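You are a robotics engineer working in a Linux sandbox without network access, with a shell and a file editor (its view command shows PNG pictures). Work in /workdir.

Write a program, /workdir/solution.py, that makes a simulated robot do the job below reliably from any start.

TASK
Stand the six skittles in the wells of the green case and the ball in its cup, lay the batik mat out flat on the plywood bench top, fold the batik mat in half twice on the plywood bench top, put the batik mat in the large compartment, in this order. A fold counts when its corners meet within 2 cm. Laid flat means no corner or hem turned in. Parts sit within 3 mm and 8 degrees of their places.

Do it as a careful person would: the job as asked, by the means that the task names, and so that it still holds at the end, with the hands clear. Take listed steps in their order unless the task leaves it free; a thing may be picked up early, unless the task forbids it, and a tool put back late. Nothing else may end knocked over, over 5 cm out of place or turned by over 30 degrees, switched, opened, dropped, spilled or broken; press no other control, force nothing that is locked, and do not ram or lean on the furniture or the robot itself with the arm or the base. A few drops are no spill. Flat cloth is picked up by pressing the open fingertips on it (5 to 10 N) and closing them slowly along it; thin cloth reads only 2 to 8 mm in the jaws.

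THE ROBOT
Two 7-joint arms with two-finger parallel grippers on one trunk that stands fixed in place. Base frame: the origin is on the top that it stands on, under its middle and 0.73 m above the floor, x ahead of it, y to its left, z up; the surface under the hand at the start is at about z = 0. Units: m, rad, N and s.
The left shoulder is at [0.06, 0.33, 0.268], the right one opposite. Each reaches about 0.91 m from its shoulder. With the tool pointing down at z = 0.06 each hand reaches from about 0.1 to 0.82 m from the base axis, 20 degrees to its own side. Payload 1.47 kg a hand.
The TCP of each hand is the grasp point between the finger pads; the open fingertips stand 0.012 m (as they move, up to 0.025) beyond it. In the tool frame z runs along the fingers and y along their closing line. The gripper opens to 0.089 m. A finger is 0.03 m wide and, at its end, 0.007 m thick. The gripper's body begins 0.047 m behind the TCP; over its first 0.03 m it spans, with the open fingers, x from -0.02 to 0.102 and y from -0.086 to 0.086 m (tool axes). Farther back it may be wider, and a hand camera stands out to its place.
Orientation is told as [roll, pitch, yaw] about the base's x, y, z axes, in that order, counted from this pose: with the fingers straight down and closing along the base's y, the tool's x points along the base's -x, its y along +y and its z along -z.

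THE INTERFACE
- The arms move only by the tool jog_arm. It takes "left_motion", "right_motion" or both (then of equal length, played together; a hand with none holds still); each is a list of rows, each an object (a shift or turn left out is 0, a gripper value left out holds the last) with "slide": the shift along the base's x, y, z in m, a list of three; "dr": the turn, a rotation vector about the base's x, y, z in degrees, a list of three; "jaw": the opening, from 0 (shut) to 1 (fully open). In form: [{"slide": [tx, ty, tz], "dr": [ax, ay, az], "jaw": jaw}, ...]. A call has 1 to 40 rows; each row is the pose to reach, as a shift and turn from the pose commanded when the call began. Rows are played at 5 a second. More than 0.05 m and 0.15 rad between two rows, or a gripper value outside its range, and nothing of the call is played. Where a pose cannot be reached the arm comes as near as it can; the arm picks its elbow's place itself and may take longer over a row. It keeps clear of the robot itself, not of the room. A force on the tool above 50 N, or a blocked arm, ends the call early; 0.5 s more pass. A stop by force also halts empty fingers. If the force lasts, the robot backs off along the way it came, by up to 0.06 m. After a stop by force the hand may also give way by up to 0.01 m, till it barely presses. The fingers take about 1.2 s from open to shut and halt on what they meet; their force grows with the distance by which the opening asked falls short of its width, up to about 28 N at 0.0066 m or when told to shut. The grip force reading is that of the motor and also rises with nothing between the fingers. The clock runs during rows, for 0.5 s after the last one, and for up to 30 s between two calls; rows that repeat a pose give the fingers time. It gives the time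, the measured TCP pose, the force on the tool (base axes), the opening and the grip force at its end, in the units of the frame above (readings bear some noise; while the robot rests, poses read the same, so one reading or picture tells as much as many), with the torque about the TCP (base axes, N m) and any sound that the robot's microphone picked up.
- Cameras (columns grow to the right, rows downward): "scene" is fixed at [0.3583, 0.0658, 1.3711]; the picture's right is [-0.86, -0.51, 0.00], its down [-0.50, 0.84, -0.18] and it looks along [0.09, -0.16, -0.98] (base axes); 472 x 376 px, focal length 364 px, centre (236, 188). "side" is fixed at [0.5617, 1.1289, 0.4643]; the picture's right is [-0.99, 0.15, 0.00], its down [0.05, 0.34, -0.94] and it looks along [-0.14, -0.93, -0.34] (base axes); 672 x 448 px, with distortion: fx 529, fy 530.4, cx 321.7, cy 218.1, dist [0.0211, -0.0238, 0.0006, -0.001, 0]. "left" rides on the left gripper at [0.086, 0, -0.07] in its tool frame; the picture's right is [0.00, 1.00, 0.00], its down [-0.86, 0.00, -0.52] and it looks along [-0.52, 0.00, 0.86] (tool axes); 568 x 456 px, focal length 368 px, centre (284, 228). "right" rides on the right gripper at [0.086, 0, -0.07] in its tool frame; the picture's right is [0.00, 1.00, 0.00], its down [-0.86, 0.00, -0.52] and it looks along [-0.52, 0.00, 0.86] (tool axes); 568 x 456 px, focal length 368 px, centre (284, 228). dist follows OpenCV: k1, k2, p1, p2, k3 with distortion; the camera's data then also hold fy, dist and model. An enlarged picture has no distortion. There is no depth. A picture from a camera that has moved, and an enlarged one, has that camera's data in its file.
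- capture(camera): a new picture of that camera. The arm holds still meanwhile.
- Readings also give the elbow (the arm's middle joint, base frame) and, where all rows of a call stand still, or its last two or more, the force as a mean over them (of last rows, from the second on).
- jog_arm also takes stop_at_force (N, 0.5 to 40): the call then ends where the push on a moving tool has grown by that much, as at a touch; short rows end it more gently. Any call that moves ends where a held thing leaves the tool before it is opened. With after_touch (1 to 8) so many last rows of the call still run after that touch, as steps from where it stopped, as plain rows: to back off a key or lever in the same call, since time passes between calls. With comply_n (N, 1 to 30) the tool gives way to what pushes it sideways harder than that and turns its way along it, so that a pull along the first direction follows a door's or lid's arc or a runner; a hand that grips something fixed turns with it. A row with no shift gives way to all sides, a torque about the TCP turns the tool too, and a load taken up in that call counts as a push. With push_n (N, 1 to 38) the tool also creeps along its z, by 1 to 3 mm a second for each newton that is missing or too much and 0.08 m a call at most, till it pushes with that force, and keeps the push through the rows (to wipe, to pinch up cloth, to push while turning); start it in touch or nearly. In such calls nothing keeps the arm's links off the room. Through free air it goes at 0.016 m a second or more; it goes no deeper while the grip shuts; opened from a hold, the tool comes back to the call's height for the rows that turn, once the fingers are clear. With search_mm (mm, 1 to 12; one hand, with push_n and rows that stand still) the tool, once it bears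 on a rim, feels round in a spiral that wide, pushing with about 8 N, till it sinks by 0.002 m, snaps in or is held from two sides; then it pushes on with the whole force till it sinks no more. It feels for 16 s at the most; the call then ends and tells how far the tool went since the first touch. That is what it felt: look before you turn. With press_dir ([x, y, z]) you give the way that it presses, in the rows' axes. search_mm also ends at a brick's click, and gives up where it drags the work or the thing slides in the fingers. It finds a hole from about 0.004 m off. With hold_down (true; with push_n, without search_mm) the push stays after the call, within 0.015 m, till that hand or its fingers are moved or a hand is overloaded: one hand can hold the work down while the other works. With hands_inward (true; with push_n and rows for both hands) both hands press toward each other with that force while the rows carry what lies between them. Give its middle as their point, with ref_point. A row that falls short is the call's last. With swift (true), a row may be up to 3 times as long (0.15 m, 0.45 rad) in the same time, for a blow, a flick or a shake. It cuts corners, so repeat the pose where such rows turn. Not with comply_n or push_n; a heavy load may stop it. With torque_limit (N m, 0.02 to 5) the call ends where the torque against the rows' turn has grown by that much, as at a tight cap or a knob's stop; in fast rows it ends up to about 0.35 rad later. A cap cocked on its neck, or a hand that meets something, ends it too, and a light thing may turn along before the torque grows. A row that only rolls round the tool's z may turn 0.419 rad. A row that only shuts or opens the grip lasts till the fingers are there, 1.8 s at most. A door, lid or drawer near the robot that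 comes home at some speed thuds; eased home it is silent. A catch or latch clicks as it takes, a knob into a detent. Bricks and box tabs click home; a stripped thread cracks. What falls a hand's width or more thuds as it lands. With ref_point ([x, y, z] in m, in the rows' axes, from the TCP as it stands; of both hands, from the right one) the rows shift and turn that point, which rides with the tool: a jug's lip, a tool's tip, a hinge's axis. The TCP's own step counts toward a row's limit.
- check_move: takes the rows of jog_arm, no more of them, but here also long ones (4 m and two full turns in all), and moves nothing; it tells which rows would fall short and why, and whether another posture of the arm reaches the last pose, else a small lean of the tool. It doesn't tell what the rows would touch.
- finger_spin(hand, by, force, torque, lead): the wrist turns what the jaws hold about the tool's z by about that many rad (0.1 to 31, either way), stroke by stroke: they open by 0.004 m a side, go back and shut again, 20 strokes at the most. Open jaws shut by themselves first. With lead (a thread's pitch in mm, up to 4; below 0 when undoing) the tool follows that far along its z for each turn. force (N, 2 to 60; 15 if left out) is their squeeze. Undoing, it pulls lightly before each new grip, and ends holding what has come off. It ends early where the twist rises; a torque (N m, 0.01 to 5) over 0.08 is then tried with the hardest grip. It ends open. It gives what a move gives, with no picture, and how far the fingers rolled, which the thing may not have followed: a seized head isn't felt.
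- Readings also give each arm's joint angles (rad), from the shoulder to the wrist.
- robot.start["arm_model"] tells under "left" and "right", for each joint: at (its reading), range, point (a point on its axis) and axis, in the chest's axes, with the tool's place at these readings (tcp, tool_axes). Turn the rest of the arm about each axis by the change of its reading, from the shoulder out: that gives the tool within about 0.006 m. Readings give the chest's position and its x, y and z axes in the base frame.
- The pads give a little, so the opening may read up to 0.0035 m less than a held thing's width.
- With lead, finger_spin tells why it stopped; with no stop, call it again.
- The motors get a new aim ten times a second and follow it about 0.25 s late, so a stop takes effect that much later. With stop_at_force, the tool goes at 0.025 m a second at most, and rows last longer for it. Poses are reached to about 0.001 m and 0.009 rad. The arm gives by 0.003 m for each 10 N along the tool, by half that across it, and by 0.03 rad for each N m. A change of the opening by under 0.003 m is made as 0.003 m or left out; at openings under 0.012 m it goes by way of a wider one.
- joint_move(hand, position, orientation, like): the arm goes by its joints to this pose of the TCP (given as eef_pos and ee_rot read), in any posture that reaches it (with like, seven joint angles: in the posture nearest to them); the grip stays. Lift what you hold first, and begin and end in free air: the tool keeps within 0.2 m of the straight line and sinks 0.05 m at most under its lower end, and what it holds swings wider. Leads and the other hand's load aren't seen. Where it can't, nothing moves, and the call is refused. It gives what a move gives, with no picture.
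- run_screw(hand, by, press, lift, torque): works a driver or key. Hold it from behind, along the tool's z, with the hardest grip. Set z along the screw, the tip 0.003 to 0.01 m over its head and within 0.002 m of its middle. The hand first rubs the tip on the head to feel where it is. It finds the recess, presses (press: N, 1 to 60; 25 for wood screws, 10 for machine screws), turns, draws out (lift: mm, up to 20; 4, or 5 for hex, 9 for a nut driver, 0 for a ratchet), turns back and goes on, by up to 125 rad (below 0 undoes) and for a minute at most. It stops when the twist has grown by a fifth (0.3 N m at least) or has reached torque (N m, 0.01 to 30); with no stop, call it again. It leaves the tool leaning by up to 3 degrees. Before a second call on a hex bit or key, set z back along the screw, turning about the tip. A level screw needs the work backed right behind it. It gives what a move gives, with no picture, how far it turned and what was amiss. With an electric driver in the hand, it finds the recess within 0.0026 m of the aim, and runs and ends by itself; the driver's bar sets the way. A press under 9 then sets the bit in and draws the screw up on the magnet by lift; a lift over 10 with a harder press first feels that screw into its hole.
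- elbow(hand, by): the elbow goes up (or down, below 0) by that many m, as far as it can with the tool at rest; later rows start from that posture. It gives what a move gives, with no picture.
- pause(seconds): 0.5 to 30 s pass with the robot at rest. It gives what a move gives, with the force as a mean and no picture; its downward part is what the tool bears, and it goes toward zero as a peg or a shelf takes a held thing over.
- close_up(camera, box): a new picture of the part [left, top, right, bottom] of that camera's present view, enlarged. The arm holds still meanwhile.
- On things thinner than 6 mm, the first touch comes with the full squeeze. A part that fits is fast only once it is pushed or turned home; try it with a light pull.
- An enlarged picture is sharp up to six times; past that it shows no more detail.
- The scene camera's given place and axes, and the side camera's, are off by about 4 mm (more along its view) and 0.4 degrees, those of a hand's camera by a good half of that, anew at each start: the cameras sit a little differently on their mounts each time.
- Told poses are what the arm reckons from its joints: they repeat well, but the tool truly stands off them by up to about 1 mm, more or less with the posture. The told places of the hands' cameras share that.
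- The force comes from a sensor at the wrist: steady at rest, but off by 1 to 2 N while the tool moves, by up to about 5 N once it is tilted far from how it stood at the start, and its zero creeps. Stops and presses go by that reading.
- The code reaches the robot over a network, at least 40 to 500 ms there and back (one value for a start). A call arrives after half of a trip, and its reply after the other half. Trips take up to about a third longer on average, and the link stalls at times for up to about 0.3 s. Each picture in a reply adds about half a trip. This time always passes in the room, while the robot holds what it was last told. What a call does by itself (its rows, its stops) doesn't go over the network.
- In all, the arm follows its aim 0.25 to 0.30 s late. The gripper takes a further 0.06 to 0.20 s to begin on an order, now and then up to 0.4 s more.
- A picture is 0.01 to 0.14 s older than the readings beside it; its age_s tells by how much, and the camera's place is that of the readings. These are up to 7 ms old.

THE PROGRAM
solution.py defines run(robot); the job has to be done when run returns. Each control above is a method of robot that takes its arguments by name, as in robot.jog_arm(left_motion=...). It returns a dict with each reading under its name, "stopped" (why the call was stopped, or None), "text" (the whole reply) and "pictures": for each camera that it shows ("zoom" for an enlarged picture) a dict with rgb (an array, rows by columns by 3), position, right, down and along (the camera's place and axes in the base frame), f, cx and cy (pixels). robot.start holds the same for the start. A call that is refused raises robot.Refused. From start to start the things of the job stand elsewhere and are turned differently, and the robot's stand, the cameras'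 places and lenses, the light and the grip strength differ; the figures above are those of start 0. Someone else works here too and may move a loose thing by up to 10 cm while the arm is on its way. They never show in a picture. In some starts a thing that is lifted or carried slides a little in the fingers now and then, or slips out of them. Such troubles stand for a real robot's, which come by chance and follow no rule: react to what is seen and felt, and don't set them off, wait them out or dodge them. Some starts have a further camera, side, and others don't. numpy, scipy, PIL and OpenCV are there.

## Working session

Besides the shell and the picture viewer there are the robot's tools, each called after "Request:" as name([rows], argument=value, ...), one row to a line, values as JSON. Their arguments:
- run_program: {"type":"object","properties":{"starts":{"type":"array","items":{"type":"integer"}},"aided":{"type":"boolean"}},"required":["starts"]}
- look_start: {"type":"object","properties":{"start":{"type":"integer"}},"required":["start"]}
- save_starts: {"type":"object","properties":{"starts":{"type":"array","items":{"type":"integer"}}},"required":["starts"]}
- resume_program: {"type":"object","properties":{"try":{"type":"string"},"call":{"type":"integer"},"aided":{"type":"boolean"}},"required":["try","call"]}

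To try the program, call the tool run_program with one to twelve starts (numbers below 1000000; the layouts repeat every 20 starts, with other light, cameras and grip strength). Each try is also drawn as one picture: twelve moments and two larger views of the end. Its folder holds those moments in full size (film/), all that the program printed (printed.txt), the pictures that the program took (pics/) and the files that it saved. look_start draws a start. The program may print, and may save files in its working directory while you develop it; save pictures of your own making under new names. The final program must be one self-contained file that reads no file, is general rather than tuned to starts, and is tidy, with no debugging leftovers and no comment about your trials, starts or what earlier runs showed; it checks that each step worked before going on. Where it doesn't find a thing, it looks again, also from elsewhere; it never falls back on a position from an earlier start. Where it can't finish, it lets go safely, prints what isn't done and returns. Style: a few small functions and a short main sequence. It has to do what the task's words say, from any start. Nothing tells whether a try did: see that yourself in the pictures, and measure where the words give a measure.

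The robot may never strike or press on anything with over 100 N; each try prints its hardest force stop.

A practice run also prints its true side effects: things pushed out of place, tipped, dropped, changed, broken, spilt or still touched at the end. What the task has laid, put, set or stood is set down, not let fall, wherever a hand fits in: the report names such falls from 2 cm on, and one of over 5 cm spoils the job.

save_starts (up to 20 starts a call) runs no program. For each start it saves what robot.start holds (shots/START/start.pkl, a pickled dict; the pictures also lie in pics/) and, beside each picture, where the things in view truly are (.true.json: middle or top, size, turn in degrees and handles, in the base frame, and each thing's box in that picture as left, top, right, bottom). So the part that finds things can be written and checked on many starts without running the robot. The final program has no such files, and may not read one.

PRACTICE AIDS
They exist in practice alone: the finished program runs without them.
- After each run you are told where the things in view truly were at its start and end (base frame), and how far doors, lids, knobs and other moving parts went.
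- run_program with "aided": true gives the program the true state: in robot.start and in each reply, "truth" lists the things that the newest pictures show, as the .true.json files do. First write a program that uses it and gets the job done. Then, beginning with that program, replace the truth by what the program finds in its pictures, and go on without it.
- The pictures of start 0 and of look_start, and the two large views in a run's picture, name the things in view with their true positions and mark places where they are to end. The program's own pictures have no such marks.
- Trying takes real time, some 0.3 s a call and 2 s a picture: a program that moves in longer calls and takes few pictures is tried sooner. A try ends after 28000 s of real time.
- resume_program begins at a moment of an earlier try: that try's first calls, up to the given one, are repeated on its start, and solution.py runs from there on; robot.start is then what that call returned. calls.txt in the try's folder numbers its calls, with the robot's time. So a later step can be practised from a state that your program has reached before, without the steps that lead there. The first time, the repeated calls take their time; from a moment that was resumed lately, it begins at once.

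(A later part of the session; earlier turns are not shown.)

View /workdir/dev/m1.png

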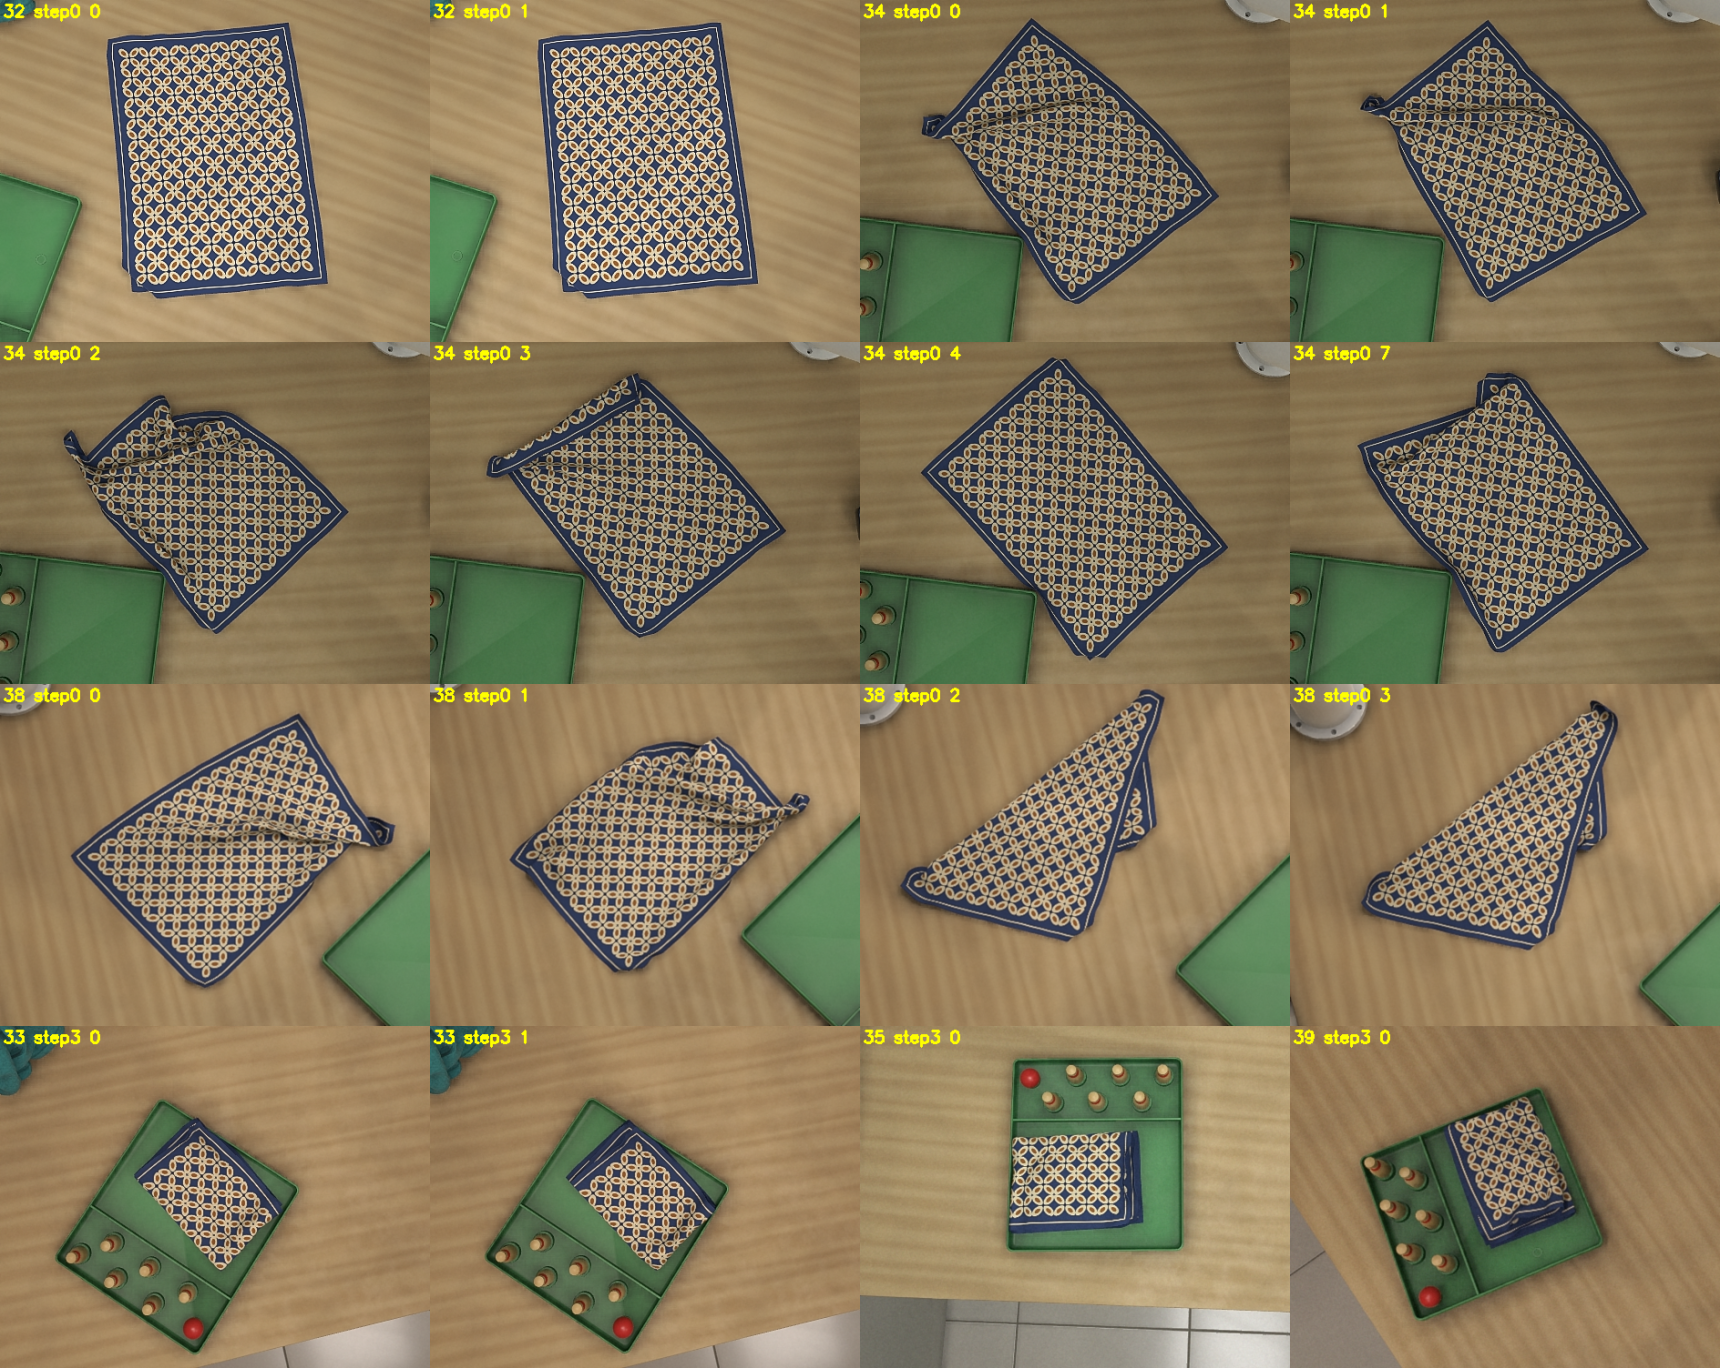

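```bash
cd /workdir/dev; ls; ls parts; wc -l parts/*; cat parts/a_head.py parts/b_arm.py parts/c_view.py
```

```text
base0.py
casefit.npy
devlib.py
dry.py
dry1.py
dry2.py
ed.py
fitcase.py
kin0.py
last.sh
lg.sh
lib1.py
log.txt
m1.png
m2.png
main_all.py
main_cloth.py
main_flat.py
main_kit.py
main_unfold.py
main_x1.py
main_x10.py
main_x11.py
main_x12.py
main_x13.py
main_x2.py
main_x3.py
main_x4.py
main_x5.py
main_x6.py
main_x7.py
main_x8.py
main_x9.py
mk.sh
mont.py
o0.txt
o1.txt
parts
parts_027
parts_old
pics.py
rect.py
seq.py
t.py
t1.py
t2.py
t3.py
t4.py
t5.py
x.py
xlib.py
a_head.py
b_arm.py
c_view.py
d_bench.py
e_caseview.py
f_kit.py
m_matview.py
n_cloth.py
o_spread.py
p_fold.py
q_pack.py
r_main.py
z_dev.py
   83 parts/a_head.py
  256 parts/b_arm.py
   87 parts/c_view.py
   61 parts/d_bench.py
  145 parts/e_caseview.py
  234 parts/f_kit.py
  190 parts/m_matview.py
  232 parts/n_cloth.py
  133 parts/o_spread.py
   30 parts/p_fold.py
  101 parts/q_pack.py
   42 parts/r_main.py
   76 parts/z_dev.py
 1670 total
import itertools

import cv2
import numpy as np
from scipy import ndimage, optimize
from scipy.spatial.transform import Rotation

HANDS = ("left", "right")
SIDE = {"left": 1, "right": -1}
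OTHER = {"left": "right", "right": "left"}
UP = np.array([0.0, 0.0, 1.0])
RIGHT_ANGLE = np.pi / 2
FINGERS_DOWN = np.diag([-1.0, 1.0, -1.0])
FULL_OPENING = 0.0888
FINGERTIP = 0.0245                    # how far the nearly shut fingers reach beyond the TCP
WALL_Y = -0.465                       # the right arm stays on this side of the wall
POLE = np.array([-0.1, 0.0])          # the pole between the arms, at the height of the elbows
SAFE_Z = 0.19                         # a TCP at this height passes over everything on the bench
PARKING = {"left": (0.38, 0.48, 0.48), "right": (0.5, -0.35, 0.64)}


class Trouble(Exception):
    """A step did not work out."""


# ---------------------------------------------------------------- geometry

def unit(v):
    return np.asarray(v, float) / max(np.linalg.norm(v), 1e-12)


def heading(angle):
    return np.array([np.cos(angle), np.sin(angle)])


def bearing(v):
    return np.arctan2(v[1], v[0])


def left_of(v):
    return np.array([-v[1], v[0]])


def wrap(angle):
    return (angle + np.pi) % (2 * np.pi) - np.pi


def at(xy, z):
    return np.array([xy[0], xy[1], z])


def gap(a, b):
    return float(np.linalg.norm(np.asarray(a) - b))


def turn(vector):
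    return cv2.Rodrigues(np.asarray(vector, float))[0]


def turn_between(a, b):
    return Rotation.from_matrix(b @ a.T).as_rotvec()


def tool(camera_side, lean=0.0, toward=0.0):
    """Tool axes: the camera on the given bearing, the fingers leaning toward a bearing."""
    return turn(at(-lean * left_of(heading(toward)), 0)) @ turn(UP * (camera_side + np.pi)) @ FINGERS_DOWN


def between(a, b, step, twist=0.13):
    """How many rows it takes from pose a to pose b."""
    return max(1, int(np.ceil(max(gap(a[0], b[0]) / step, np.linalg.norm(turn_between(a[1], b[1])) / twist))))


def line(a, b, rows):
    spin = turn_between(a[1], b[1])
    return [(a[0] + (b[0] - a[0]) * t, turn(spin * t) @ a[1]) for t in np.arange(1, rows + 1) / rows]


def row(a, b, width=None):
    """A row of a call that begins at pose a and reaches pose b."""
    jaw = {} if width is None else {"jaw": float(np.clip(width / FULL_OPENING, 0, 1))}
    return {"slide": (b[0] - a[0]).tolist(), "dr": np.degrees(turn_between(a[1], b[1])).tolist(), **jaw}



# ---------------------------------------------------------------- the arms

class Arm:
    """Kinematics of one arm, to foresee its posture along a move."""

    def __init__(self, start, hand):
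        model, chest = start["arm_model"][hand], np.array(start["chest position"])
        self.zero, self.range = np.array(model["at"]), np.array(model["range"])
        self.points, self.axes = model["point"] + chest, np.array([unit(a) for a in model["axis"]])
        self.tcp, self.tool_axes = model["tcp"] + chest, np.array(model["tool_axes"]).T
        self.shoulder = self.points[0]
        self.swivels = (0.65, 0.85, 0.45, 1.05, 0.25) if hand == "right" else (0.0, 0.3, -0.3)

    def outward(self, p):
        return bearing(p[:2] - self.shoulder[:2])

    def twist(self, p, camera_side):
        """How far the wrist is turned from the middle of its range with the camera on this bearing."""
        return wrap(camera_side - self.outward(p) + self.swivels[0])

    def radius(self, p):
        return np.linalg.norm(np.asarray(p)[..., :2] - self.shoulder[:2], axis=-1)

    def leaning(self, place, axes):
        """A pose with the tool leaning outward as far as the arm needs to reach it."""
        for lean in np.radians(np.arange(0, 61, 3)):
            leant = turn(at(-lean * left_of(heading(self.outward(place))), 0)) @ axes
            if gap(place - 0.25 * leant[:, 2], self.shoulder) < 0.705:
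                break
        return place, leant

    def forward(self, q):
        rot, shift, points, axes = np.eye(3), np.zeros(3), np.zeros((7, 3)), np.zeros((7, 3))
        for i in range(7):
            points[i], axes[i] = rot @ self.points[i] + shift, rot @ self.axes[i]
            step = turn(axes[i] * (q[i] - self.zero[i]))
            rot, shift = step @ rot, step @ (shift - points[i]) + points[i]
        return rot @ self.tcp + shift, rot @ self.tool_axes, points, axes

    def solve(self, q, pose, swivel=None):
        """The joint angles nearest to q for a pose, with the elbow swung left by swivel; or None."""
        q = np.array(q, float)
        for _ in range(40):
            p, rot, points, axes = self.forward(q)
            error = np.r_[pose[0] - p, turn_between(rot, pose[1])]
            jacobian = np.vstack([np.cross(axes, p - points).T, axes.T])
            if swivel is not None:
                reach, upper = unit(points[4] - points[0]), points[3] - points[0]
                side = unit(np.cross(UP, reach))
                error = np.r_[error, np.linalg.norm(np.cross(reach, upper)) * np.sin(swivel) - side @ upper]
                jacobian = np.vstack([jacobian, np.r_[np.cross(axes[:3], points[3] - points[:3]) @ side, np.zeros(4)]])
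            if np.abs(error[:6]).max() < 3e-4 and np.abs(error).max() < 3e-3:
                return q
            change = jacobian.T @ np.linalg.solve(jacobian @ jacobian.T + 1e-4 * np.eye(len(error)), error)
            q += change * min(1.0, 0.4 / np.abs(change).max())
        return None

    def swivel(self, q):
        """How far the elbow is swung to the left of its highest place."""
        points = self.forward(q)[2]
        reach, upper = unit(points[4] - points[0]), points[3] - points[0]
        side = unit(np.cross(UP, reach))
        return np.arctan2(side @ upper, np.cross(reach, side) @ upper)

    def strayed(self, q):
        """Whether the right elbow has drifted toward the wall or the pole."""
        swivel = self.swivel(q)
        return self.swivels[0] and (swivel < 0.35 or swivel > 0.7 and gap(self.forward(q)[2][3, :2], POLE) < 0.17)

    def tucked(self, q):
        """The posture with a strayed elbow swung back, else q itself."""
        if self.strayed(q):
            better = self.solve(q, self.forward(q)[:2], 0.7 if self.swivel(q) < 0.5 else 0.45)
            if self.sound(better):
                return better
        return q

    def clearance(self, q):
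        """How far the arm's links stay from the wall, the pole and the things on the bench."""
        _, _, points, axes = self.forward(q)
        knuckle = points[4] + axes[4] * ((points[3] - points[4]) @ axes[4])
        widest = min(min(points[3, 1], knuckle[1]) - 0.07 * axes[3, 1], points[4, 1] - 0.05 * axes[5, 1]) - 0.055
        return min(widest - WALL_Y, points[3, 2] - 0.2, gap(points[3, :2], POLE) - 0.14)

    def sound(self, q, margin=0.0):
        if q is None or q[3] < 0.6 or min((q - self.range[:, 0]).min(), (self.range[:, 1] - q).min()) < 0.08:
            return False
        return self.clearance(q) > margin

    def follow(self, q, poses, margin=0.0):
        """The posture after the arm has followed these poses from q, or None if it can't."""
        for pose in poses:
            q = self.solve(self.tucked(q), pose)
            if not self.sound(q, margin):
                return None
        return q

    def rows_till_tuck(self, q, poses):
        """How many of these poses the arm can follow before its elbow needs seeing to."""
        for rows, pose in enumerate(poses, 1):
            q = self.solve(q, pose)
            if q is None or self.strayed(q):
                return rows
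        return len(poses)

    def postures(self, pose, now):
        """Sound elbow-up postures for a pose, the preferred ones first."""
        wrist = pose[0] - 0.25 * pose[1][:, 2]
        if gap(wrist, self.shoulder) > 0.73:
            return
        seed = np.array([np.sign(self.axes[0, 2]) * self.outward(wrist), 0.1, 0, 1.8, 0, 1.25, 0])
        _, rot, _, axes = self.forward(seed)
        seed[6] = np.arctan2(np.cross(rot[:, 0], pose[1][:, 0]) @ axes[6], rot[:, 0] @ pose[1][:, 0])
        for swivel in self.swivels:
            q = self.solve(seed, pose, swivel)
            if q is not None:
                twins = [np.r_[wrap(t[:3]), t[3:6], wrap(t[6])] for t in (q, np.r_[q[0] + np.pi, -q[1], q[2] + np.pi, q[3:]])]
                yield from sorted(filter(self.sound, twins), key=lambda t: gap(t, now))

    def posture(self, pose, now, then=()):
        """A posture for a pose that is safely reached from `now` and lets the poses in `then` follow, or None."""
        least = min(self.clearance(now), 0) - 0.002
        safe = [q for q in self.postures(pose, now)
                if all(self.clearance(now + t * (q - now)) > least for t in np.linspace(0, 1, 12))]
        return next((q for margin in (0.02, 0) for q in safe if self.follow(q, then, margin) is not None), None)


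class Rig:
    """The robot: its latest readings, checked moves and pictures."""

    def __init__(self, robot):
        self.robot, self.now = robot, robot.start
        self.arms = {hand: Arm(robot.start, hand) for hand in HANDS}
        self.scene = robot.start["pictures"]["scene"]
        self.errors = {"scene": np.zeros(3), **{hand: sideways_error(robot.start["pictures"][hand]) for hand in HANDS}}

    def pose(self, hand):
        return (np.array(self.now[hand + "_eef_pos"]),
                Rotation.from_euler("xyz", self.now[hand + "_ee_rot"]).as_matrix() @ FINGERS_DOWN)

    def place(self, hand):
        return self.pose(hand)[0]

    def joints(self, hand):
        return np.array(self.now[hand + "_joint angles"])

    def opening(self, hand):
        return self.now[hand + "_opening"]

    def order(self, name, **arguments):
        try:
            reply = getattr(self.robot, name)(**arguments)
        except self.robot.Refused as refusal:
            raise Trouble(f"{name} was refused: {refusal}")
        if "left_eef_pos" in reply:
            self.now = reply
        return reply

    def picture(self, camera):
        return remount(self.order("capture", camera=camera)["pictures"][camera], self.errors[camera])

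    def close_up(self, place, radius):
        """An enlarged scene picture of a round patch of the bench."""
        size = np.array(self.scene["rgb"].shape[1::-1])
        rim = project(self.scene, [at(place + radius * heading(a), 0) for a in np.arange(0, 6.28, 0.5)])
        half = size / 2 * min(1.0, (np.ptp(rim, axis=0) / size).max())
        middle = np.clip((rim.min(0) + rim.max(0)) / 2, half, size - half)
        box = np.r_[middle - half, middle + half].round().astype(int).tolist()
        return remount(self.order("close_up", camera="scene", box=box)["pictures"]["zoom"], self.errors["scene"])

    def jaws(self, widths, rows=1, rest=0, poses=None, **options):
        """Take the fingers to {hand: opening} in even steps, then rest. The hands follow {hand: pose for an opening}."""
        motions = {}
        for hand, width in widths.items():
            steps = np.r_[np.linspace(self.opening(hand), width, rows + 1), [width] * rest]
            path = [poses[hand](step) if poses else self.pose(hand) for step in steps]
            motions[hand + "_motion"] = [row(path[0], pose, step) for pose, step in zip(path[1:], steps[1:])]
        return not self.order("jog_arm", **motions, **options)["stopped"]

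    def tuck(self, hand):
        """Swing a strayed elbow back, with the tool at rest."""
        arm, q = self.arms[hand], self.joints(hand)
        rise = arm.forward(arm.tucked(q))[2][3, 2] - arm.forward(q)[2][3, 2]
        if abs(rise) > 0.01 and arm.swivel(q) > 0.08:
            self.order("elbow", hand=hand, by=float(rise))

    def swing(self, hand, pose, then=()):
        """Go by the joints through free air, into a posture that suits the poses that come next."""
        q = self.arms[hand].posture(pose, self.joints(hand), then)
        if q is None:
            raise Trouble(f"the {hand} hand can't reach {np.round(pose[0], 2)}")
        angles = Rotation.from_matrix(pose[1] @ FINGERS_DOWN).as_euler("xyz")
        self.order("joint_move", hand=hand, position=pose[0].tolist(), orientation=angles.tolist(), like=q.tolist())
        if gap(self.place(hand), pose[0]) > 0.01:
            raise Trouble(f"the {hand} hand was held up on its way")

    def paths(self, waypoints, step):
        """One pose a row for each hand, along straight lines through waypoints {hand: (place, axes)}."""
        here = {hand: self.pose(hand) for hand in HANDS if any(hand in w for w in waypoints)}
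        paths = {hand: [] for hand in here}
        for waypoint in waypoints:
            goal = {hand: tuple(old if new is None else np.array(new, float)
                                for old, new in zip(here[hand], waypoint.get(hand, (None, None)))) for hand in here}
            rows = max(between(here[hand], goal[hand], step) for hand in here)
            for hand in here:
                paths[hand] += line(here[hand], goal[hand], rows)
            here = goal
        return paths

    def move(self, *waypoints, step=0.04, width=None, **options):
        """Move along straight lines; tells whether the hands got there unstopped."""
        paths = self.paths(waypoints, step)
        for hand, path in paths.items():
            low = self.place(hand)[2] < 0.09
            if self.arms[hand].follow(self.joints(hand), path, -0.01 * low) is None:
                if low:
                    raise Trouble(f"the {hand} arm can't follow its path")
                self.swing(hand, self.pose(hand), path)
        while any(paths.values()):
            for hand in paths:
                self.tuck(hand)
            rows = min(self.arms[hand].rows_till_tuck(self.joints(hand), path[:40]) for hand, path in paths.items())
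            motions = {hand + "_motion": [row(self.pose(hand), pose, width) for pose in path[:rows]]
                       for hand, path in paths.items()}
            reply = self.order("jog_arm", **motions, **options)
            if reply["stopped"] or any(gap(self.place(hand), path[rows - 1][0]) > 0.008 for hand, path in paths.items()):
                return False
            paths = {hand: path[rows:] for hand, path in paths.items()}
        return True

    def go(self, *waypoints, **options):
        """A move that must not be stopped."""
        if not self.move(*waypoints, **options):
            raise Trouble(f"a move ended early ({self.now.get('stopped') or 'it fell short'})")

    def rise(self, hands, z):
        low = {hand: self.arms[hand].leaning(at(self.place(hand), z), self.pose(hand)[1])
               for hand in hands if self.place(hand)[2] < z - 0.01}
        if low:
            self.go(low)

    def travel(self, goals, then=None, width=None):
        """Take empty hands over everything on the bench to {hand: (place, axes)}, ready for the poses in `then`."""
        self.rise(goals, SAFE_Z)
        for hand, (place, axes) in goals.items():
            over = self.arms[hand].leaning(at(place, SAFE_Z), axes) if place[2] < SAFE_Z else (place, axes)
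            self.swing(hand, over, [(place, axes), *(then or {}).get(hand, [])])
        if width is not None or any(place[2] < SAFE_Z for place, _ in goals.values()):
            self.go(goals, width=width)

    def park(self, *hands):
        """Hold the hands high and to the sides, out of the scene camera's way."""
        goals = {hand: (np.array(PARKING[hand]), tool(0.0, 1.1)) for hand in hands}
        self.travel({hand: goal for hand, goal in goals.items() if gap(self.place(hand), goal[0]) > 0.02})

# ---------------------------------------------------------------- pictures

def project(picture, points):
    d = np.asarray(points) - picture["position"]
    depth = np.maximum(d @ picture["along"], 1e-3)
    return np.stack([picture["cx"] - 0.5 + picture["f"] * (d @ picture["right"]) / depth,
                     picture["cy"] - 0.5 + picture["f"] * (d @ picture["down"]) / depth], -1)


def sight(picture, pixels):
    """The rays through pixels, not of unit length."""
    pixels = np.asarray(pixels, float) + 0.5 - (picture["cx"], picture["cy"])
    return picture["along"] + (pixels[..., :1] * picture["right"] + pixels[..., 1:] * picture["down"]) / picture["f"]


def on_level(picture, pixels, z):
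    rays = sight(picture, pixels)
    return picture["position"][:2] + rays[..., :2] * (z - picture["position"][2]) / np.minimum(rays[..., 2:], -1e-3)


def remount(picture, error):
    """A picture with its camera shifted along its own axes."""
    return dict(picture, position=picture["position"] + error @ [picture["right"], picture["down"], picture["along"]])


def sideways_error(picture):
    """How far a hand's camera sits to the side of its told place, from the mirror line of the fingers."""
    light = picture["rgb"].max(-1).astype(np.float32)
    dark = np.clip(2 - light[int(0.68 * len(light)):] / (0.3 * np.median(light)), 0, 1)
    edges = np.gradient(cv2.GaussianBlur(dark, (0, 0), 1), axis=1)
    shift = min(range(-50, 51), key=lambda s: (edges * np.roll(edges[:, ::-1], s, 1)).sum())
    return np.array([-0.125 * shift / 2 / picture["f"], 0, 0])


def climb(score, start, steps):
    """The nearby parameters with the highest score."""
    simplex = np.vstack([np.zeros(len(start)), np.eye(len(start))])
    best = optimize.minimize(lambda x: -score(start + x * steps), simplex[0], method="Nelder-Mead",
                             options={"initial_simplex": simplex, "xatol": 0.03, "adaptive": len(start) > 4})
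    return start + best.x * steps


def sample(image, pixels):
    pixels = np.asarray(pixels)
    return ndimage.map_coordinates(image, [pixels[..., 1], pixels[..., 0]], order=1, cval=np.nan)


def disc(radius):
    return cv2.getStructuringElement(cv2.MORPH_ELLIPSE, (2 * int(radius) + 1,) * 2)


def tints(picture):
    """Blue over red and blue over green as logarithms, both zero on the plywood; and the brightness."""
    smooth = cv2.GaussianBlur(picture["rgb"].astype(np.float32), (0, 0), 0.7)
    log = np.log(smooth + 6)
    u, v, light = log[..., 2] - log[..., 0], log[..., 2] - log[..., 1], smooth.max(-1)
    rows, columns = np.indices(u.shape)
    x, y = np.moveaxis(on_level(picture, np.stack([columns, rows], -1), 0.0), -1, 0)
    warm = (x > 0.1) & (x < 1.0) & (abs(y) < 0.35) & (u < -0.2) & (u > -1.1) & (v < -0.1) & (v > u) & (light > 45)
    if warm.sum() < 500:
        return u + 0.55, v + 0.36, light
    counts, edges = np.histogram(u[warm], 36, (-1.1, -0.2))
    wood = warm & (abs(u - edges[counts.argmax()] - 0.0125) < 0.05)
    return u - np.median(u[wood]), v - np.median(v[wood]), light


class Plan:
    """A picture redrawn as a map of a level plane: columns run along x, rows along y."""

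    def __init__(self, picture, middle, half, z=0.002, cell=0.001):
        self.cell, self.origin = cell, np.asarray(middle[:2]) - half
        steps = np.arange(int(2 * half / cell)) * cell
        x, y = np.meshgrid(self.origin[0] + steps, self.origin[1] + steps)
        self.pixels = project(picture, np.stack([x, y, np.full_like(x, z)], -1)).astype(np.float32)
        self.u, self.v, self.light = (self.redraw(image) for image in tints(picture))
        self.seen = self.light > 0

    def redraw(self, image):
        return cv2.remap(image.astype(np.float32), self.pixels, None, cv2.INTER_LINEAR)

    def places(self, cells):
        return self.origin + np.asarray(cells) * self.cell

    def read(self, image, places):
        return sample(image.astype(np.float32, copy=False), (np.asarray(places) - self.origin) / self.cell)
```

```bash
cd /workdir/dev; cat parts/m_matview.py parts/n_cloth.py
```

```text
# ---------------------------------------------------------------- seeing the mat

LONG, SHORT = 0.41, 0.29              # the mat's sides


class Spot:
    """A point on the mat's outline and the direction into the cloth from it."""

    def __init__(self, tip, inward, score=0.0, alone=False):
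        self.tip, self.inward, self.score, self.alone = tip, unit(inward), score, alone
        self.clean = score > 0.8 and alone


class End(Spot):
    """The middle of an end of the flat or folded mat."""

    def __init__(self, tip, inward, half_width):
        super().__init__(tip, inward)
        self.half_width = half_width


class MatView(Plan):
    """The mat in one picture: its outline and the corners that lie on the bare bench."""

    def __init__(self, picture, middle, half=0.35):
        super().__init__(picture, middle, half)
        self.outline, self.corners = None, []
        indigo = (self.u > 0.5) & (self.v > 0.42) & (self.v > 0.5 * self.u) & (self.light > 12)
        indigo = cv2.morphologyEx(indigo.astype(np.uint8), cv2.MORPH_OPEN, disc(1))
        if indigo.sum() < 200:
            return
        self.blue = np.clip(self.u / np.percentile(self.u[indigo > 0], 70), 0, 1.1)
        green = (self.u > 0.2) & (self.v < 0.3 * self.u)
        printed = (cv2.dilate(indigo, disc(16)) > 0) & (abs(self.u) > 0.12) & ~green & (self.light > 35)
        printed = cv2.erode(cv2.morphologyEx(printed.astype(np.uint8) | indigo, cv2.MORPH_CLOSE, disc(3)), disc(3))
        cloth = (printed > 0) | (self.blue > 0.5) & (cv2.dilate(indigo, disc(2)) > 0)
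        cloth = cv2.morphologyEx(cloth.astype(np.uint8), cv2.MORPH_CLOSE, disc(5))
        outlines = cv2.findContours(cloth, cv2.RETR_EXTERNAL, cv2.CHAIN_APPROX_NONE)[0]
        outlines = [o for o in outlines if cv2.contourArea(o) > 1500 and self.patterned(o)]
        if outlines:
            best = max(outlines, key=cv2.contourArea)
            self.mask = cv2.drawContours(np.zeros_like(indigo), [best], -1, 1, -1)
            self.outline = self.places(best[::-1, 0])
            self.area = self.mask.sum() * self.cell ** 2
            self.middle = self.places(ndimage.center_of_mass(self.mask)[::-1])
            self.whole = not (self.mask & ~ndimage.binary_erosion(self.seen, iterations=4)).any()
            self.corners = self.find_corners()

    def patterned(self, outline):
        inside = cv2.drawContours(np.zeros(self.u.shape, np.uint8), [outline], -1, 1, -1) > 0
        return (self.u[inside] < 0).mean() > 0.02

    def hemmed(self, stations, inward):
        """How clearly (0 to 1) the hem's cream line shows just inside each of these points of the outline."""
        depths = np.arange(-0.005, 0.0155, 0.001)
        profile = np.nan_to_num(self.read(self.blue, stations[:, None] + depths[:, None] * np.atleast_2d(inward)[:, None]))
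        dip = np.max([np.minimum(profile[:, k - 3], profile[:, k + 3]) - profile[:, k] for k in range(9, 18)], 0)
        return np.clip(dip / 0.2, 0, 1) * (profile[:, 7:9].max(1) > 0.65)

    def alone(self, tip, a, b):
        """Whether the bench is bare beside both hems of a corner, where the fingers come down."""
        steps, offs = np.arange(0, 0.046, 0.005)[:, None, None], np.array([0.007, 0.013, 0.019])[:, None]
        beside = np.r_[tip + steps * a - offs * left_of(a), tip + steps * b + offs * left_of(b)]
        return np.nan_to_num(self.read(self.mask, beside)).mean() < 0.06

    def find_corners(self):
        """The corners of the outline, those that best show themselves as the mat's own first."""
        ring, n = self.outline, len(self.outline)
        back, ahead = np.roll(ring, 22, 0) - ring, np.roll(ring, -22, 0) - ring
        inner = np.arctan2(ahead[:, 0] * back[:, 1] - ahead[:, 1] * back[:, 0], (ahead * back).sum(1)) % (2 * np.pi)
        found = []
        for i in np.flatnonzero((inner < 2.3) & (inner == ndimage.minimum_filter1d(inner, 35, mode="wrap"))):
            fits = [self.fit_corner([ring[(i + way * np.arange(skip, skip + 20)) % n] for way in (1, -1)], ring[i])
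                    for skip in (4, 13)]
            best = max(filter(None, fits), key=lambda corner: corner.score, default=None)
            if best and not any(gap(best.tip, corner.tip) < 0.015 for corner in found):
                found.append(best)
        return sorted(found, key=lambda corner: -corner.score - corner.alone)

    def fit_corner(self, sides, apex):
        """The corner between two pieces of the outline that lead away from its apex, or None."""
        ways = [np.linalg.svd(side - side.mean(0))[2][0] for side in sides]
        a, b = (way * np.sign(way @ (side[-1] - side[0])) for way, side in zip(ways, sides))
        if not 0.6 < (bearing(b) - bearing(a)) % (2 * np.pi) < 2.1:
            return None
        tip = sides[0].mean(0) + a * np.linalg.solve(np.c_[a, -b], sides[1].mean(0) - sides[0].mean(0))[0]
        score = min(self.hemmed(sides[0][2:], left_of(a)).mean(), self.hemmed(sides[1][2:], -left_of(b)).mean())
        if gap(tip, apex) < 0.02:
            return Spot(tip + max((apex - tip) @ unit(a + b), 0) * unit(a + b), a + b, score, self.alone(tip, a, b))

    def spot(self, tip):
        """The corner at a point of the outline, or else that point with the way into the cloth."""
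        for corner in self.corners:
            if gap(corner.tip, tip) < 0.012:
                return corner
        cells = self.places(np.argwhere(self.mask)[:, ::-1])
        return Spot(tip, cells[np.linalg.norm(cells - tip, axis=1) < 0.04].mean(0) - tip)

    def match(self, spot):
        """A spot that was seen in another picture, as it lies in this one; None if it isn't there."""
        if self.outline is None:
            return None
        near = self.outline[np.linalg.norm(self.outline - spot.tip, axis=1) < 0.03]
        same = [c for c in self.corners if gap(c.tip, spot.tip) < 0.03 and c.inward @ spot.inward > 0.8
                and c.score > spot.score - 0.6]
        if same:
            return min(same, key=lambda c: gap(c.tip, spot.tip))
        return self.spot(near[np.argmin(near @ spot.inward)]) if len(near) else None

    def match_side(self, spot):
        """A spot on a straight side of the mat that was seen in another picture, as it lies in this one."""
        if self.outline is None:
            return None
        depth, along = ((self.outline - spot.tip) @ np.c_[spot.inward, left_of(spot.inward)]).T
        near = (abs(depth) < 0.03) & (abs(along) < 0.035)
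        if near.sum() < 30:
            return None
        slope, shift = np.polyfit(along[near], depth[near], 1)
        return Spot(spot.tip + shift * spot.inward, spot.inward - slope * left_of(spot.inward))

    def match_end(self, spot):
        """The middle of an end of the mat that was seen in another picture, as it lies in this one."""
        end = self.match_side(spot)
        if end is None:
            return None
        depth, along = ((self.outline - end.tip) @ np.c_[spot.inward, left_of(spot.inward)]).T
        sides = [along[(abs(depth - 0.05) < 0.02) & (abs(along - way * spot.half_width) < 0.025)] for way in (1, -1)]
        if min(map(len, sides)) < 15:
            return None
        return End(end.tip + np.mean([np.median(side) for side in sides]) * left_of(spot.inward), spot.inward, spot.half_width)

    def rectangle(self):
        """The rectangle that most of the outline follows: a frame with its long sides running left, and its half sides."""
        middle, sides, angle = cv2.minAreaRect(np.float32(self.outline * 1000))
        rough = Frame(np.array(middle) / 1000, heading(np.radians(angle + 90 * (sides[0] > sides[1]))))
        def fit(x):
            offsets = (abs(rough.moved(x[:3]).local(self.outline[::3])) - x[3:]).max(1)
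            return np.exp(-(offsets / 0.004) ** 2).sum() - np.maximum(abs(offsets), 0.004).sum() * 10
        x = climb(fit, np.r_[0, 0, 0, np.sort(sides) / 2000 - 0.002], np.array([0.003, 0.003, 0.015, 0.003, 0.003]))
        return rough.moved(x[:3]), x[3:]

    def flaws(self):
        """How far the outline stays from each corner of its rectangle, and from its sides at most."""
        frame, half = self.rectangle()
        outline = frame.local(self.outline)
        corners = [np.linalg.norm(outline - half * (i, j), axis=1).min() for i in (-1, 1) for j in (-1, 1)]
        return np.reshape(corners, (2, 2)), abs((abs(outline) - half).max(1)).max()

    def bare_stretch(self):
        """The longest stretch of the outline along which no hem shows."""
        ring = ndimage.gaussian_filter1d(self.outline, 3, axis=0, mode="wrap")
        along = np.roll(ring, -5, 0) - np.roll(ring, 5, 0)
        bare = self.hemmed(ring, left_of(along.T).T / np.linalg.norm(along, axis=1, keepdims=True)) < 0.5
        bare = ndimage.uniform_filter1d(bare.astype(float), 15, mode="wrap") > 0.6
        runs = ndimage.label(np.r_[bare, bare])[0]
        return np.bincount(runs.ravel())[1:].max(initial=0) * self.cell

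    def lies_open(self):
        """Whether the mat is spread out, though a corner or a hem may be turned in."""
        return self.area > 0.8 * LONG * SHORT and gap(2 * self.rectangle()[1], (SHORT, LONG)) < 0.045

    def lies_flat(self, slack=1):
        corners, sides = self.flaws()
        return (self.area > 0.96 * LONG * SHORT and max(corners.max(), sides) < 0.012 * slack
                and self.bare_stretch() < 0.04 * slack)

    def lies_folded(self, short, long):
        """Whether the layers lie so evenly that the outline is a rectangle with these sides."""
        corners, sides = self.flaws()
        return abs(2 * self.rectangle()[1] - (short, long)).max() < 0.012 and max(corners.max(), sides) < 0.015


def busyness(plan):
    """Large where small dark blue and light warm patches alternate, as in the mat's print."""
    shade, blue = (image - cv2.GaussianBlur(image, (0, 0), 2.5) for image in (np.log(plan.light + 10), plan.u))
    busy = np.sqrt(np.maximum(-shade * blue, 0))
    busy[cv2.dilate(((plan.u > 0.25) & (plan.v < 0.35 * plan.u) | ~plan.seen).astype(np.uint8), disc(2)) > 0] = 0
    return ndimage.percentile_filter(cv2.blur(busy, (3, 3)), 25, 21)


def spot_mat(picture):
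    """The middle of the mat in a whole scene picture, or None."""
    plan = Plan(picture, (0.5, 0.0), 0.65, z=0.01, cell=0.003)
    busy = busyness(plan)
    busy[:, :int((0.14 - plan.origin[0]) / plan.cell)] = 0
    labels = ndimage.label(busy > max(0.35 * busy.max(), 0.02))[0]
    best = labels.flat[busy.argmax()]
    return plan.places(ndimage.center_of_mass(labels == best)[::-1]) if best else None



# ---------------------------------------------------------------- handling the mat

TOUCH_Z = 0.026                       # height of the TCP when the shut fingertips are on the bench
UNROLL_Z = 0.06                       # a hem that is let go this high unrolls and falls flat


class Pinch:
    """A small loop of cloth at a corner. One finger comes down outside it, the other so deep inside.

    camera is the side of the closing line that the hand's camera is on, 1 for left and -1 for right.
    facing is the way into the cloth, as ahead and left of the site, when both hands carry the mat."""

    find, thinnest = staticmethod(MatView.match), 0.0014

    def __init__(self, spot, camera, depth=0.034, facing=None):
        self.spot, self.camera, self.depth, self.facing = spot, camera, depth, facing

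    def width(self):
        return self.depth + 0.009

    def place(self):
        return self.spot.tip + (self.depth - self.width() / 2) * self.spot.inward

    def axes(self, inward):
        return tool(bearing(inward) + self.camera * RIGHT_ANGLE)

    def pose(self, z):
        """The hand's pose with the fingers open."""
        return at(self.place(), z), self.axes(self.spot.inward)

    def closing(self, width):
        """The hand's pose on the bench when the fingers have closed to this width."""
        return self.pose(TOUCH_Z)


class HemPinch(Pinch):
    """A pinch across a straight hem."""

    find = staticmethod(MatView.match_side)


class StackPinch(Pinch):
    """A pinch across an end of the folded mat. The inner finger stays put on the layers, and the tool leans
    so that the outer finger runs on the bench and gathers them all."""

    find = staticmethod(MatView.match_end)

    def __init__(self, spot, camera, depth, layers):
        super().__init__(spot, camera, depth)
        self.height, self.thinnest = 0.001 * layers, 0.0017 * layers - 0.001

    def closing(self, width):
        width, inward = max(width, 0.008), self.spot.inward
        lean = np.arcsin(self.height / (width + 0.007))
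        place = self.spot.tip + (self.depth - width / 2 - FINGERTIP * np.sin(lean)) * inward
        return at(place, TOUCH_Z), tool(bearing(inward) + self.camera * RIGHT_ANGLE, lean, bearing(inward))


class RidgePinch(Pinch):
    """A pinch with both fingers on the cloth, which raises a ridge that runs in from the middle of an end."""

    find, offset = staticmethod(MatView.match_end), 0.0

    def width(self):
        return 0.04

    def place(self):
        return self.spot.tip + self.depth * self.spot.inward + self.offset

    def axes(self, inward):
        return tool(bearing(self.camera * inward))


class TuftPinch(RidgePinch):
    """A pinch anywhere on the cloth."""

    find = staticmethod(lambda view, spot: spot)


class Cloth:
    """Taking, carrying and letting go of the mat."""

    def __init__(self, rig, kit):
        self.rig, self.kit, self.held = rig, kit, {}
        self.bench = self.site = self.lanes = None

    def choose_sites(self):
        """Find room to spread the mat, and for each hand a lane to draw it out along."""
        bench = self.bench = Bench(self.rig, self.rig.picture("scene"))
        a, b = SHORT / 2 + 0.015, LONG / 2
        cover = [(i * a, j * b) for i in (-1, 0, 1) for j in (-1, -0.5, 0, 0.5, 1)]
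        grips = {hand: [(i * a, s * (b - 0.015)) for i in (-1, 1)] for hand, s in SIDE.items()}
        self.site, self.lanes = bench.site(cover, grips, [25, *range(0, 65, 5)]), {}
        for hand, s in SIDE.items():
            cover = [(i * w, s * (0.24 - t)) for t, w in ((0, 0.03), (0.15, 0.07), (0.3, 0.1), (0.48, 0.06)) for i in (-1, 1)]
            grips = {hand: [(0, s * 0.24), (0, -s * 0.2)], OTHER[hand]: [(0, -s * 0.17)]}
            self.lanes[hand] = bench.site(cover, grips, [5, *range(-20, 31, 5)])

    def look(self, around=None):
        """The mat in an enlarged scene picture."""
        for elsewhere in (self.site.origin, self.kit.case.origin, None):
            if around is None:
                around = spot_mat(self.rig.picture("scene"))
            for _ in range(0 if around is None else 3):
                view = MatView(self.rig.close_up(around, 0.27), around)
                show(view)
                if view.outline is None:
                    break
                if view.whole:
                    return view
                around = view.middle
            around = elsewhere
        raise Trouble("the mat is not to be seen")

    def look_from(self, hand, spot, find):
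        """A spot of the mat as the hand's own camera finds it."""
        seen = find(MatView(self.rig.picture(hand), spot.tip, 0.19), spot)
        if seen is None:
            raise Trouble("the mat is no longer where it was")
        log("take", hand, spot.tip, "->", seen.tip, round(np.degrees(bearing(seen.inward))), round(seen.score, 2), seen.alone)
        return seen

    def reaches(self, hand, spot):
        return (0.24 < self.rig.arms[hand].radius(spot.tip) < 0.7 and spot.tip[1] > WALL_Y + 0.09
                and self.bench.room_at(spot.tip) > 0.035)

    def twist(self, hand, pinch):
        place, axes = pinch.pose(0)
        return abs(self.rig.arms[hand].twist(place, bearing(axes[:, 0])))

    def easier(self, hand, pinch, bias=0.0):
        """The pinch with the camera on the side that twists the wrist less, by more than the bias."""
        if self.twist(hand, pinch) > RIGHT_ANGLE + bias:
            pinch.camera *= -1
        return pinch

    def squeeze(self, pinches):
        """Press the open fingers on the bench and close them along it; tells which hands caught too little."""
        rig, widths = self.rig, {hand: pinch.width() for hand, pinch in pinches.items()}
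        rig.go({hand: pinch.pose(0.058) for hand, pinch in pinches.items()}, step=0.03, width=max(widths.values()))
        down = {hand: pinch.closing(pinch.width()) for hand, pinch in pinches.items()}
        rig.move({hand: (place + 0.004 * UP, axes) for hand, (place, axes) in down.items()}, stop_at_force=10)
        rig.jaws(widths, rest=3, push_n=7)
        if any(rig.place(hand)[2] > TOUCH_Z + 0.017 for hand in pinches):
            raise Trouble("the fingers came down on something")
        for _ in range(5):
            if rig.jaws(dict.fromkeys(pinches, 0.0), int(1 + max(map(rig.opening, pinches)) / 0.005), 2,
                        {hand: pinch.closing for hand, pinch in pinches.items()}, push_n=7):
                break
        rig.move({hand: (at(rig.place(hand), 0.047), pinch.axes(pinch.spot.inward)) for hand, pinch in pinches.items()})
        return [hand for hand, pinch in pinches.items() if not self.holds(hand, pinch.thinnest)]

    def holds(self, hand, thinnest=0.0007):
        return thinnest < self.rig.opening(hand) < 0.022

    def take(self, pinches, then=None):
        """Pinch up the mat at {hand: pinch}, with arms that can go on along {hand: poses}, if these are given."""
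        rig = self.rig
        if then is None:
            then = {hand: [self.easier(hand, pinch, 0.9).pose(z) for z in (0.1, 0.02, 0.1, 0.17)] for hand, pinch in pinches.items()}
        rig.travel({hand: pinch.pose(0.17) for hand, pinch in pinches.items()}, then, 0.04)
        for _ in range(5):
            for hand, pinch in pinches.items():
                pinch.spot = self.look_from(hand, pinch.spot, pinch.find)
            self.held.update(pinches)
            pinches = {hand: pinches[hand] for hand in self.squeeze(pinches)}
            if not pinches:
                return
            self.let_go(*pinches, height=0.17)
            for pinch in pinches.values():
                pinch.depth += 0.004
        raise Trouble("the mat could not be pinched")

    def carry(self, *waypoints, **options):
        self.rig.go(*waypoints, **options)
        if not all(map(self.holds, self.held)):
            raise Trouble("the mat slipped out of the fingers")

    def let_go(self, *hands, height=SAFE_Z, width=FULL_OPENING):
        """Open the fingers close over the bench and lift them out."""
        rig = self.rig
        if any(rig.place(hand)[2] > UNROLL_Z + 0.02 for hand in hands):
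            rig.move({hand: (at(rig.place(hand), UNROLL_Z), None) for hand in hands})
        rig.jaws({hand: min(self.held.pop(hand).width(), width) for hand in hands}, rows=3)
        rig.rise(hands, height)

    def comb(self, spots):
        """Stroke the shut fingertips out toward the corners at {hand: spot}, just over the cloth, and press them down."""
        rig = self.rig
        pinches = {hand: self.easier(hand, Pinch(spot, 1)) for hand, spot in spots.items()}
        def over(depth, z):
            return {hand: (at(spot.tip + depth * spot.inward, z), pinches[hand].axes(spot.inward)) for hand, spot in spots.items()}
        rig.travel(over(0.065, 0.06), {hand: [pose] for hand, pose in over(0.015, 0.02).items()}, 0.0)
        rig.go(over(0.065, TOUCH_Z + 0.004), step=0.015)
        for depth in (0.032, 0.016):
            rig.move(over(depth, TOUCH_Z + 0.004), step=0.006)
            rig.jaws(dict.fromkeys(spots, 0.0), rest=14, push_n=10)
            rig.move(over(depth, TOUCH_Z + 0.012))
            rig.move(over(depth, TOUCH_Z + 0.004))
        rig.rise(spots, 0.06)

    def span(self):
        return gap(self.rig.place("left"), self.rig.place("right"))

    def both(self, ahead, span, z):
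        """Both hands over the site, so far apart."""
        site, poses = self.site, {}
        for hand, s in SIDE.items():
            pinch = self.held[hand]
            inward = site(*(pinch.facing or (0, -s))) - site.origin
            poses[hand] = self.rig.arms[hand].leaning(at(site(ahead, s * span / 2), z), pinch.axes(inward))
        return poses

    def stretch(self):
        """Lift the mat between both hands and draw them apart till it is taut; gives their distance."""
        span = min(self.span(), 0.42) - 0.02
        self.rig.rise(HANDS, 0.12)
        self.carry(self.both(0, span, 0.3))
        self.rig.move(self.both(0, 0.48, 0.3), stop_at_force=3)
        log("span", self.span())
        true_mat()
        return self.span()

    def lay(self, span, drop, way, end, low=UNROLL_Z):
        """Draw the mat that hangs so far down between both hands onto the site, moving ahead (1) or back (-1)."""
        def short_of(distance, z):
            return self.both(end - way * distance, span, z)
        self.carry(short_of(drop + 0.04, drop + 0.05))
        self.carry(short_of(drop + 0.04, drop + 0.033), short_of(drop - 0.025, drop + 0.005),
                   short_of(0.015, low + 0.01), short_of(0, low), step=0.025)
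```

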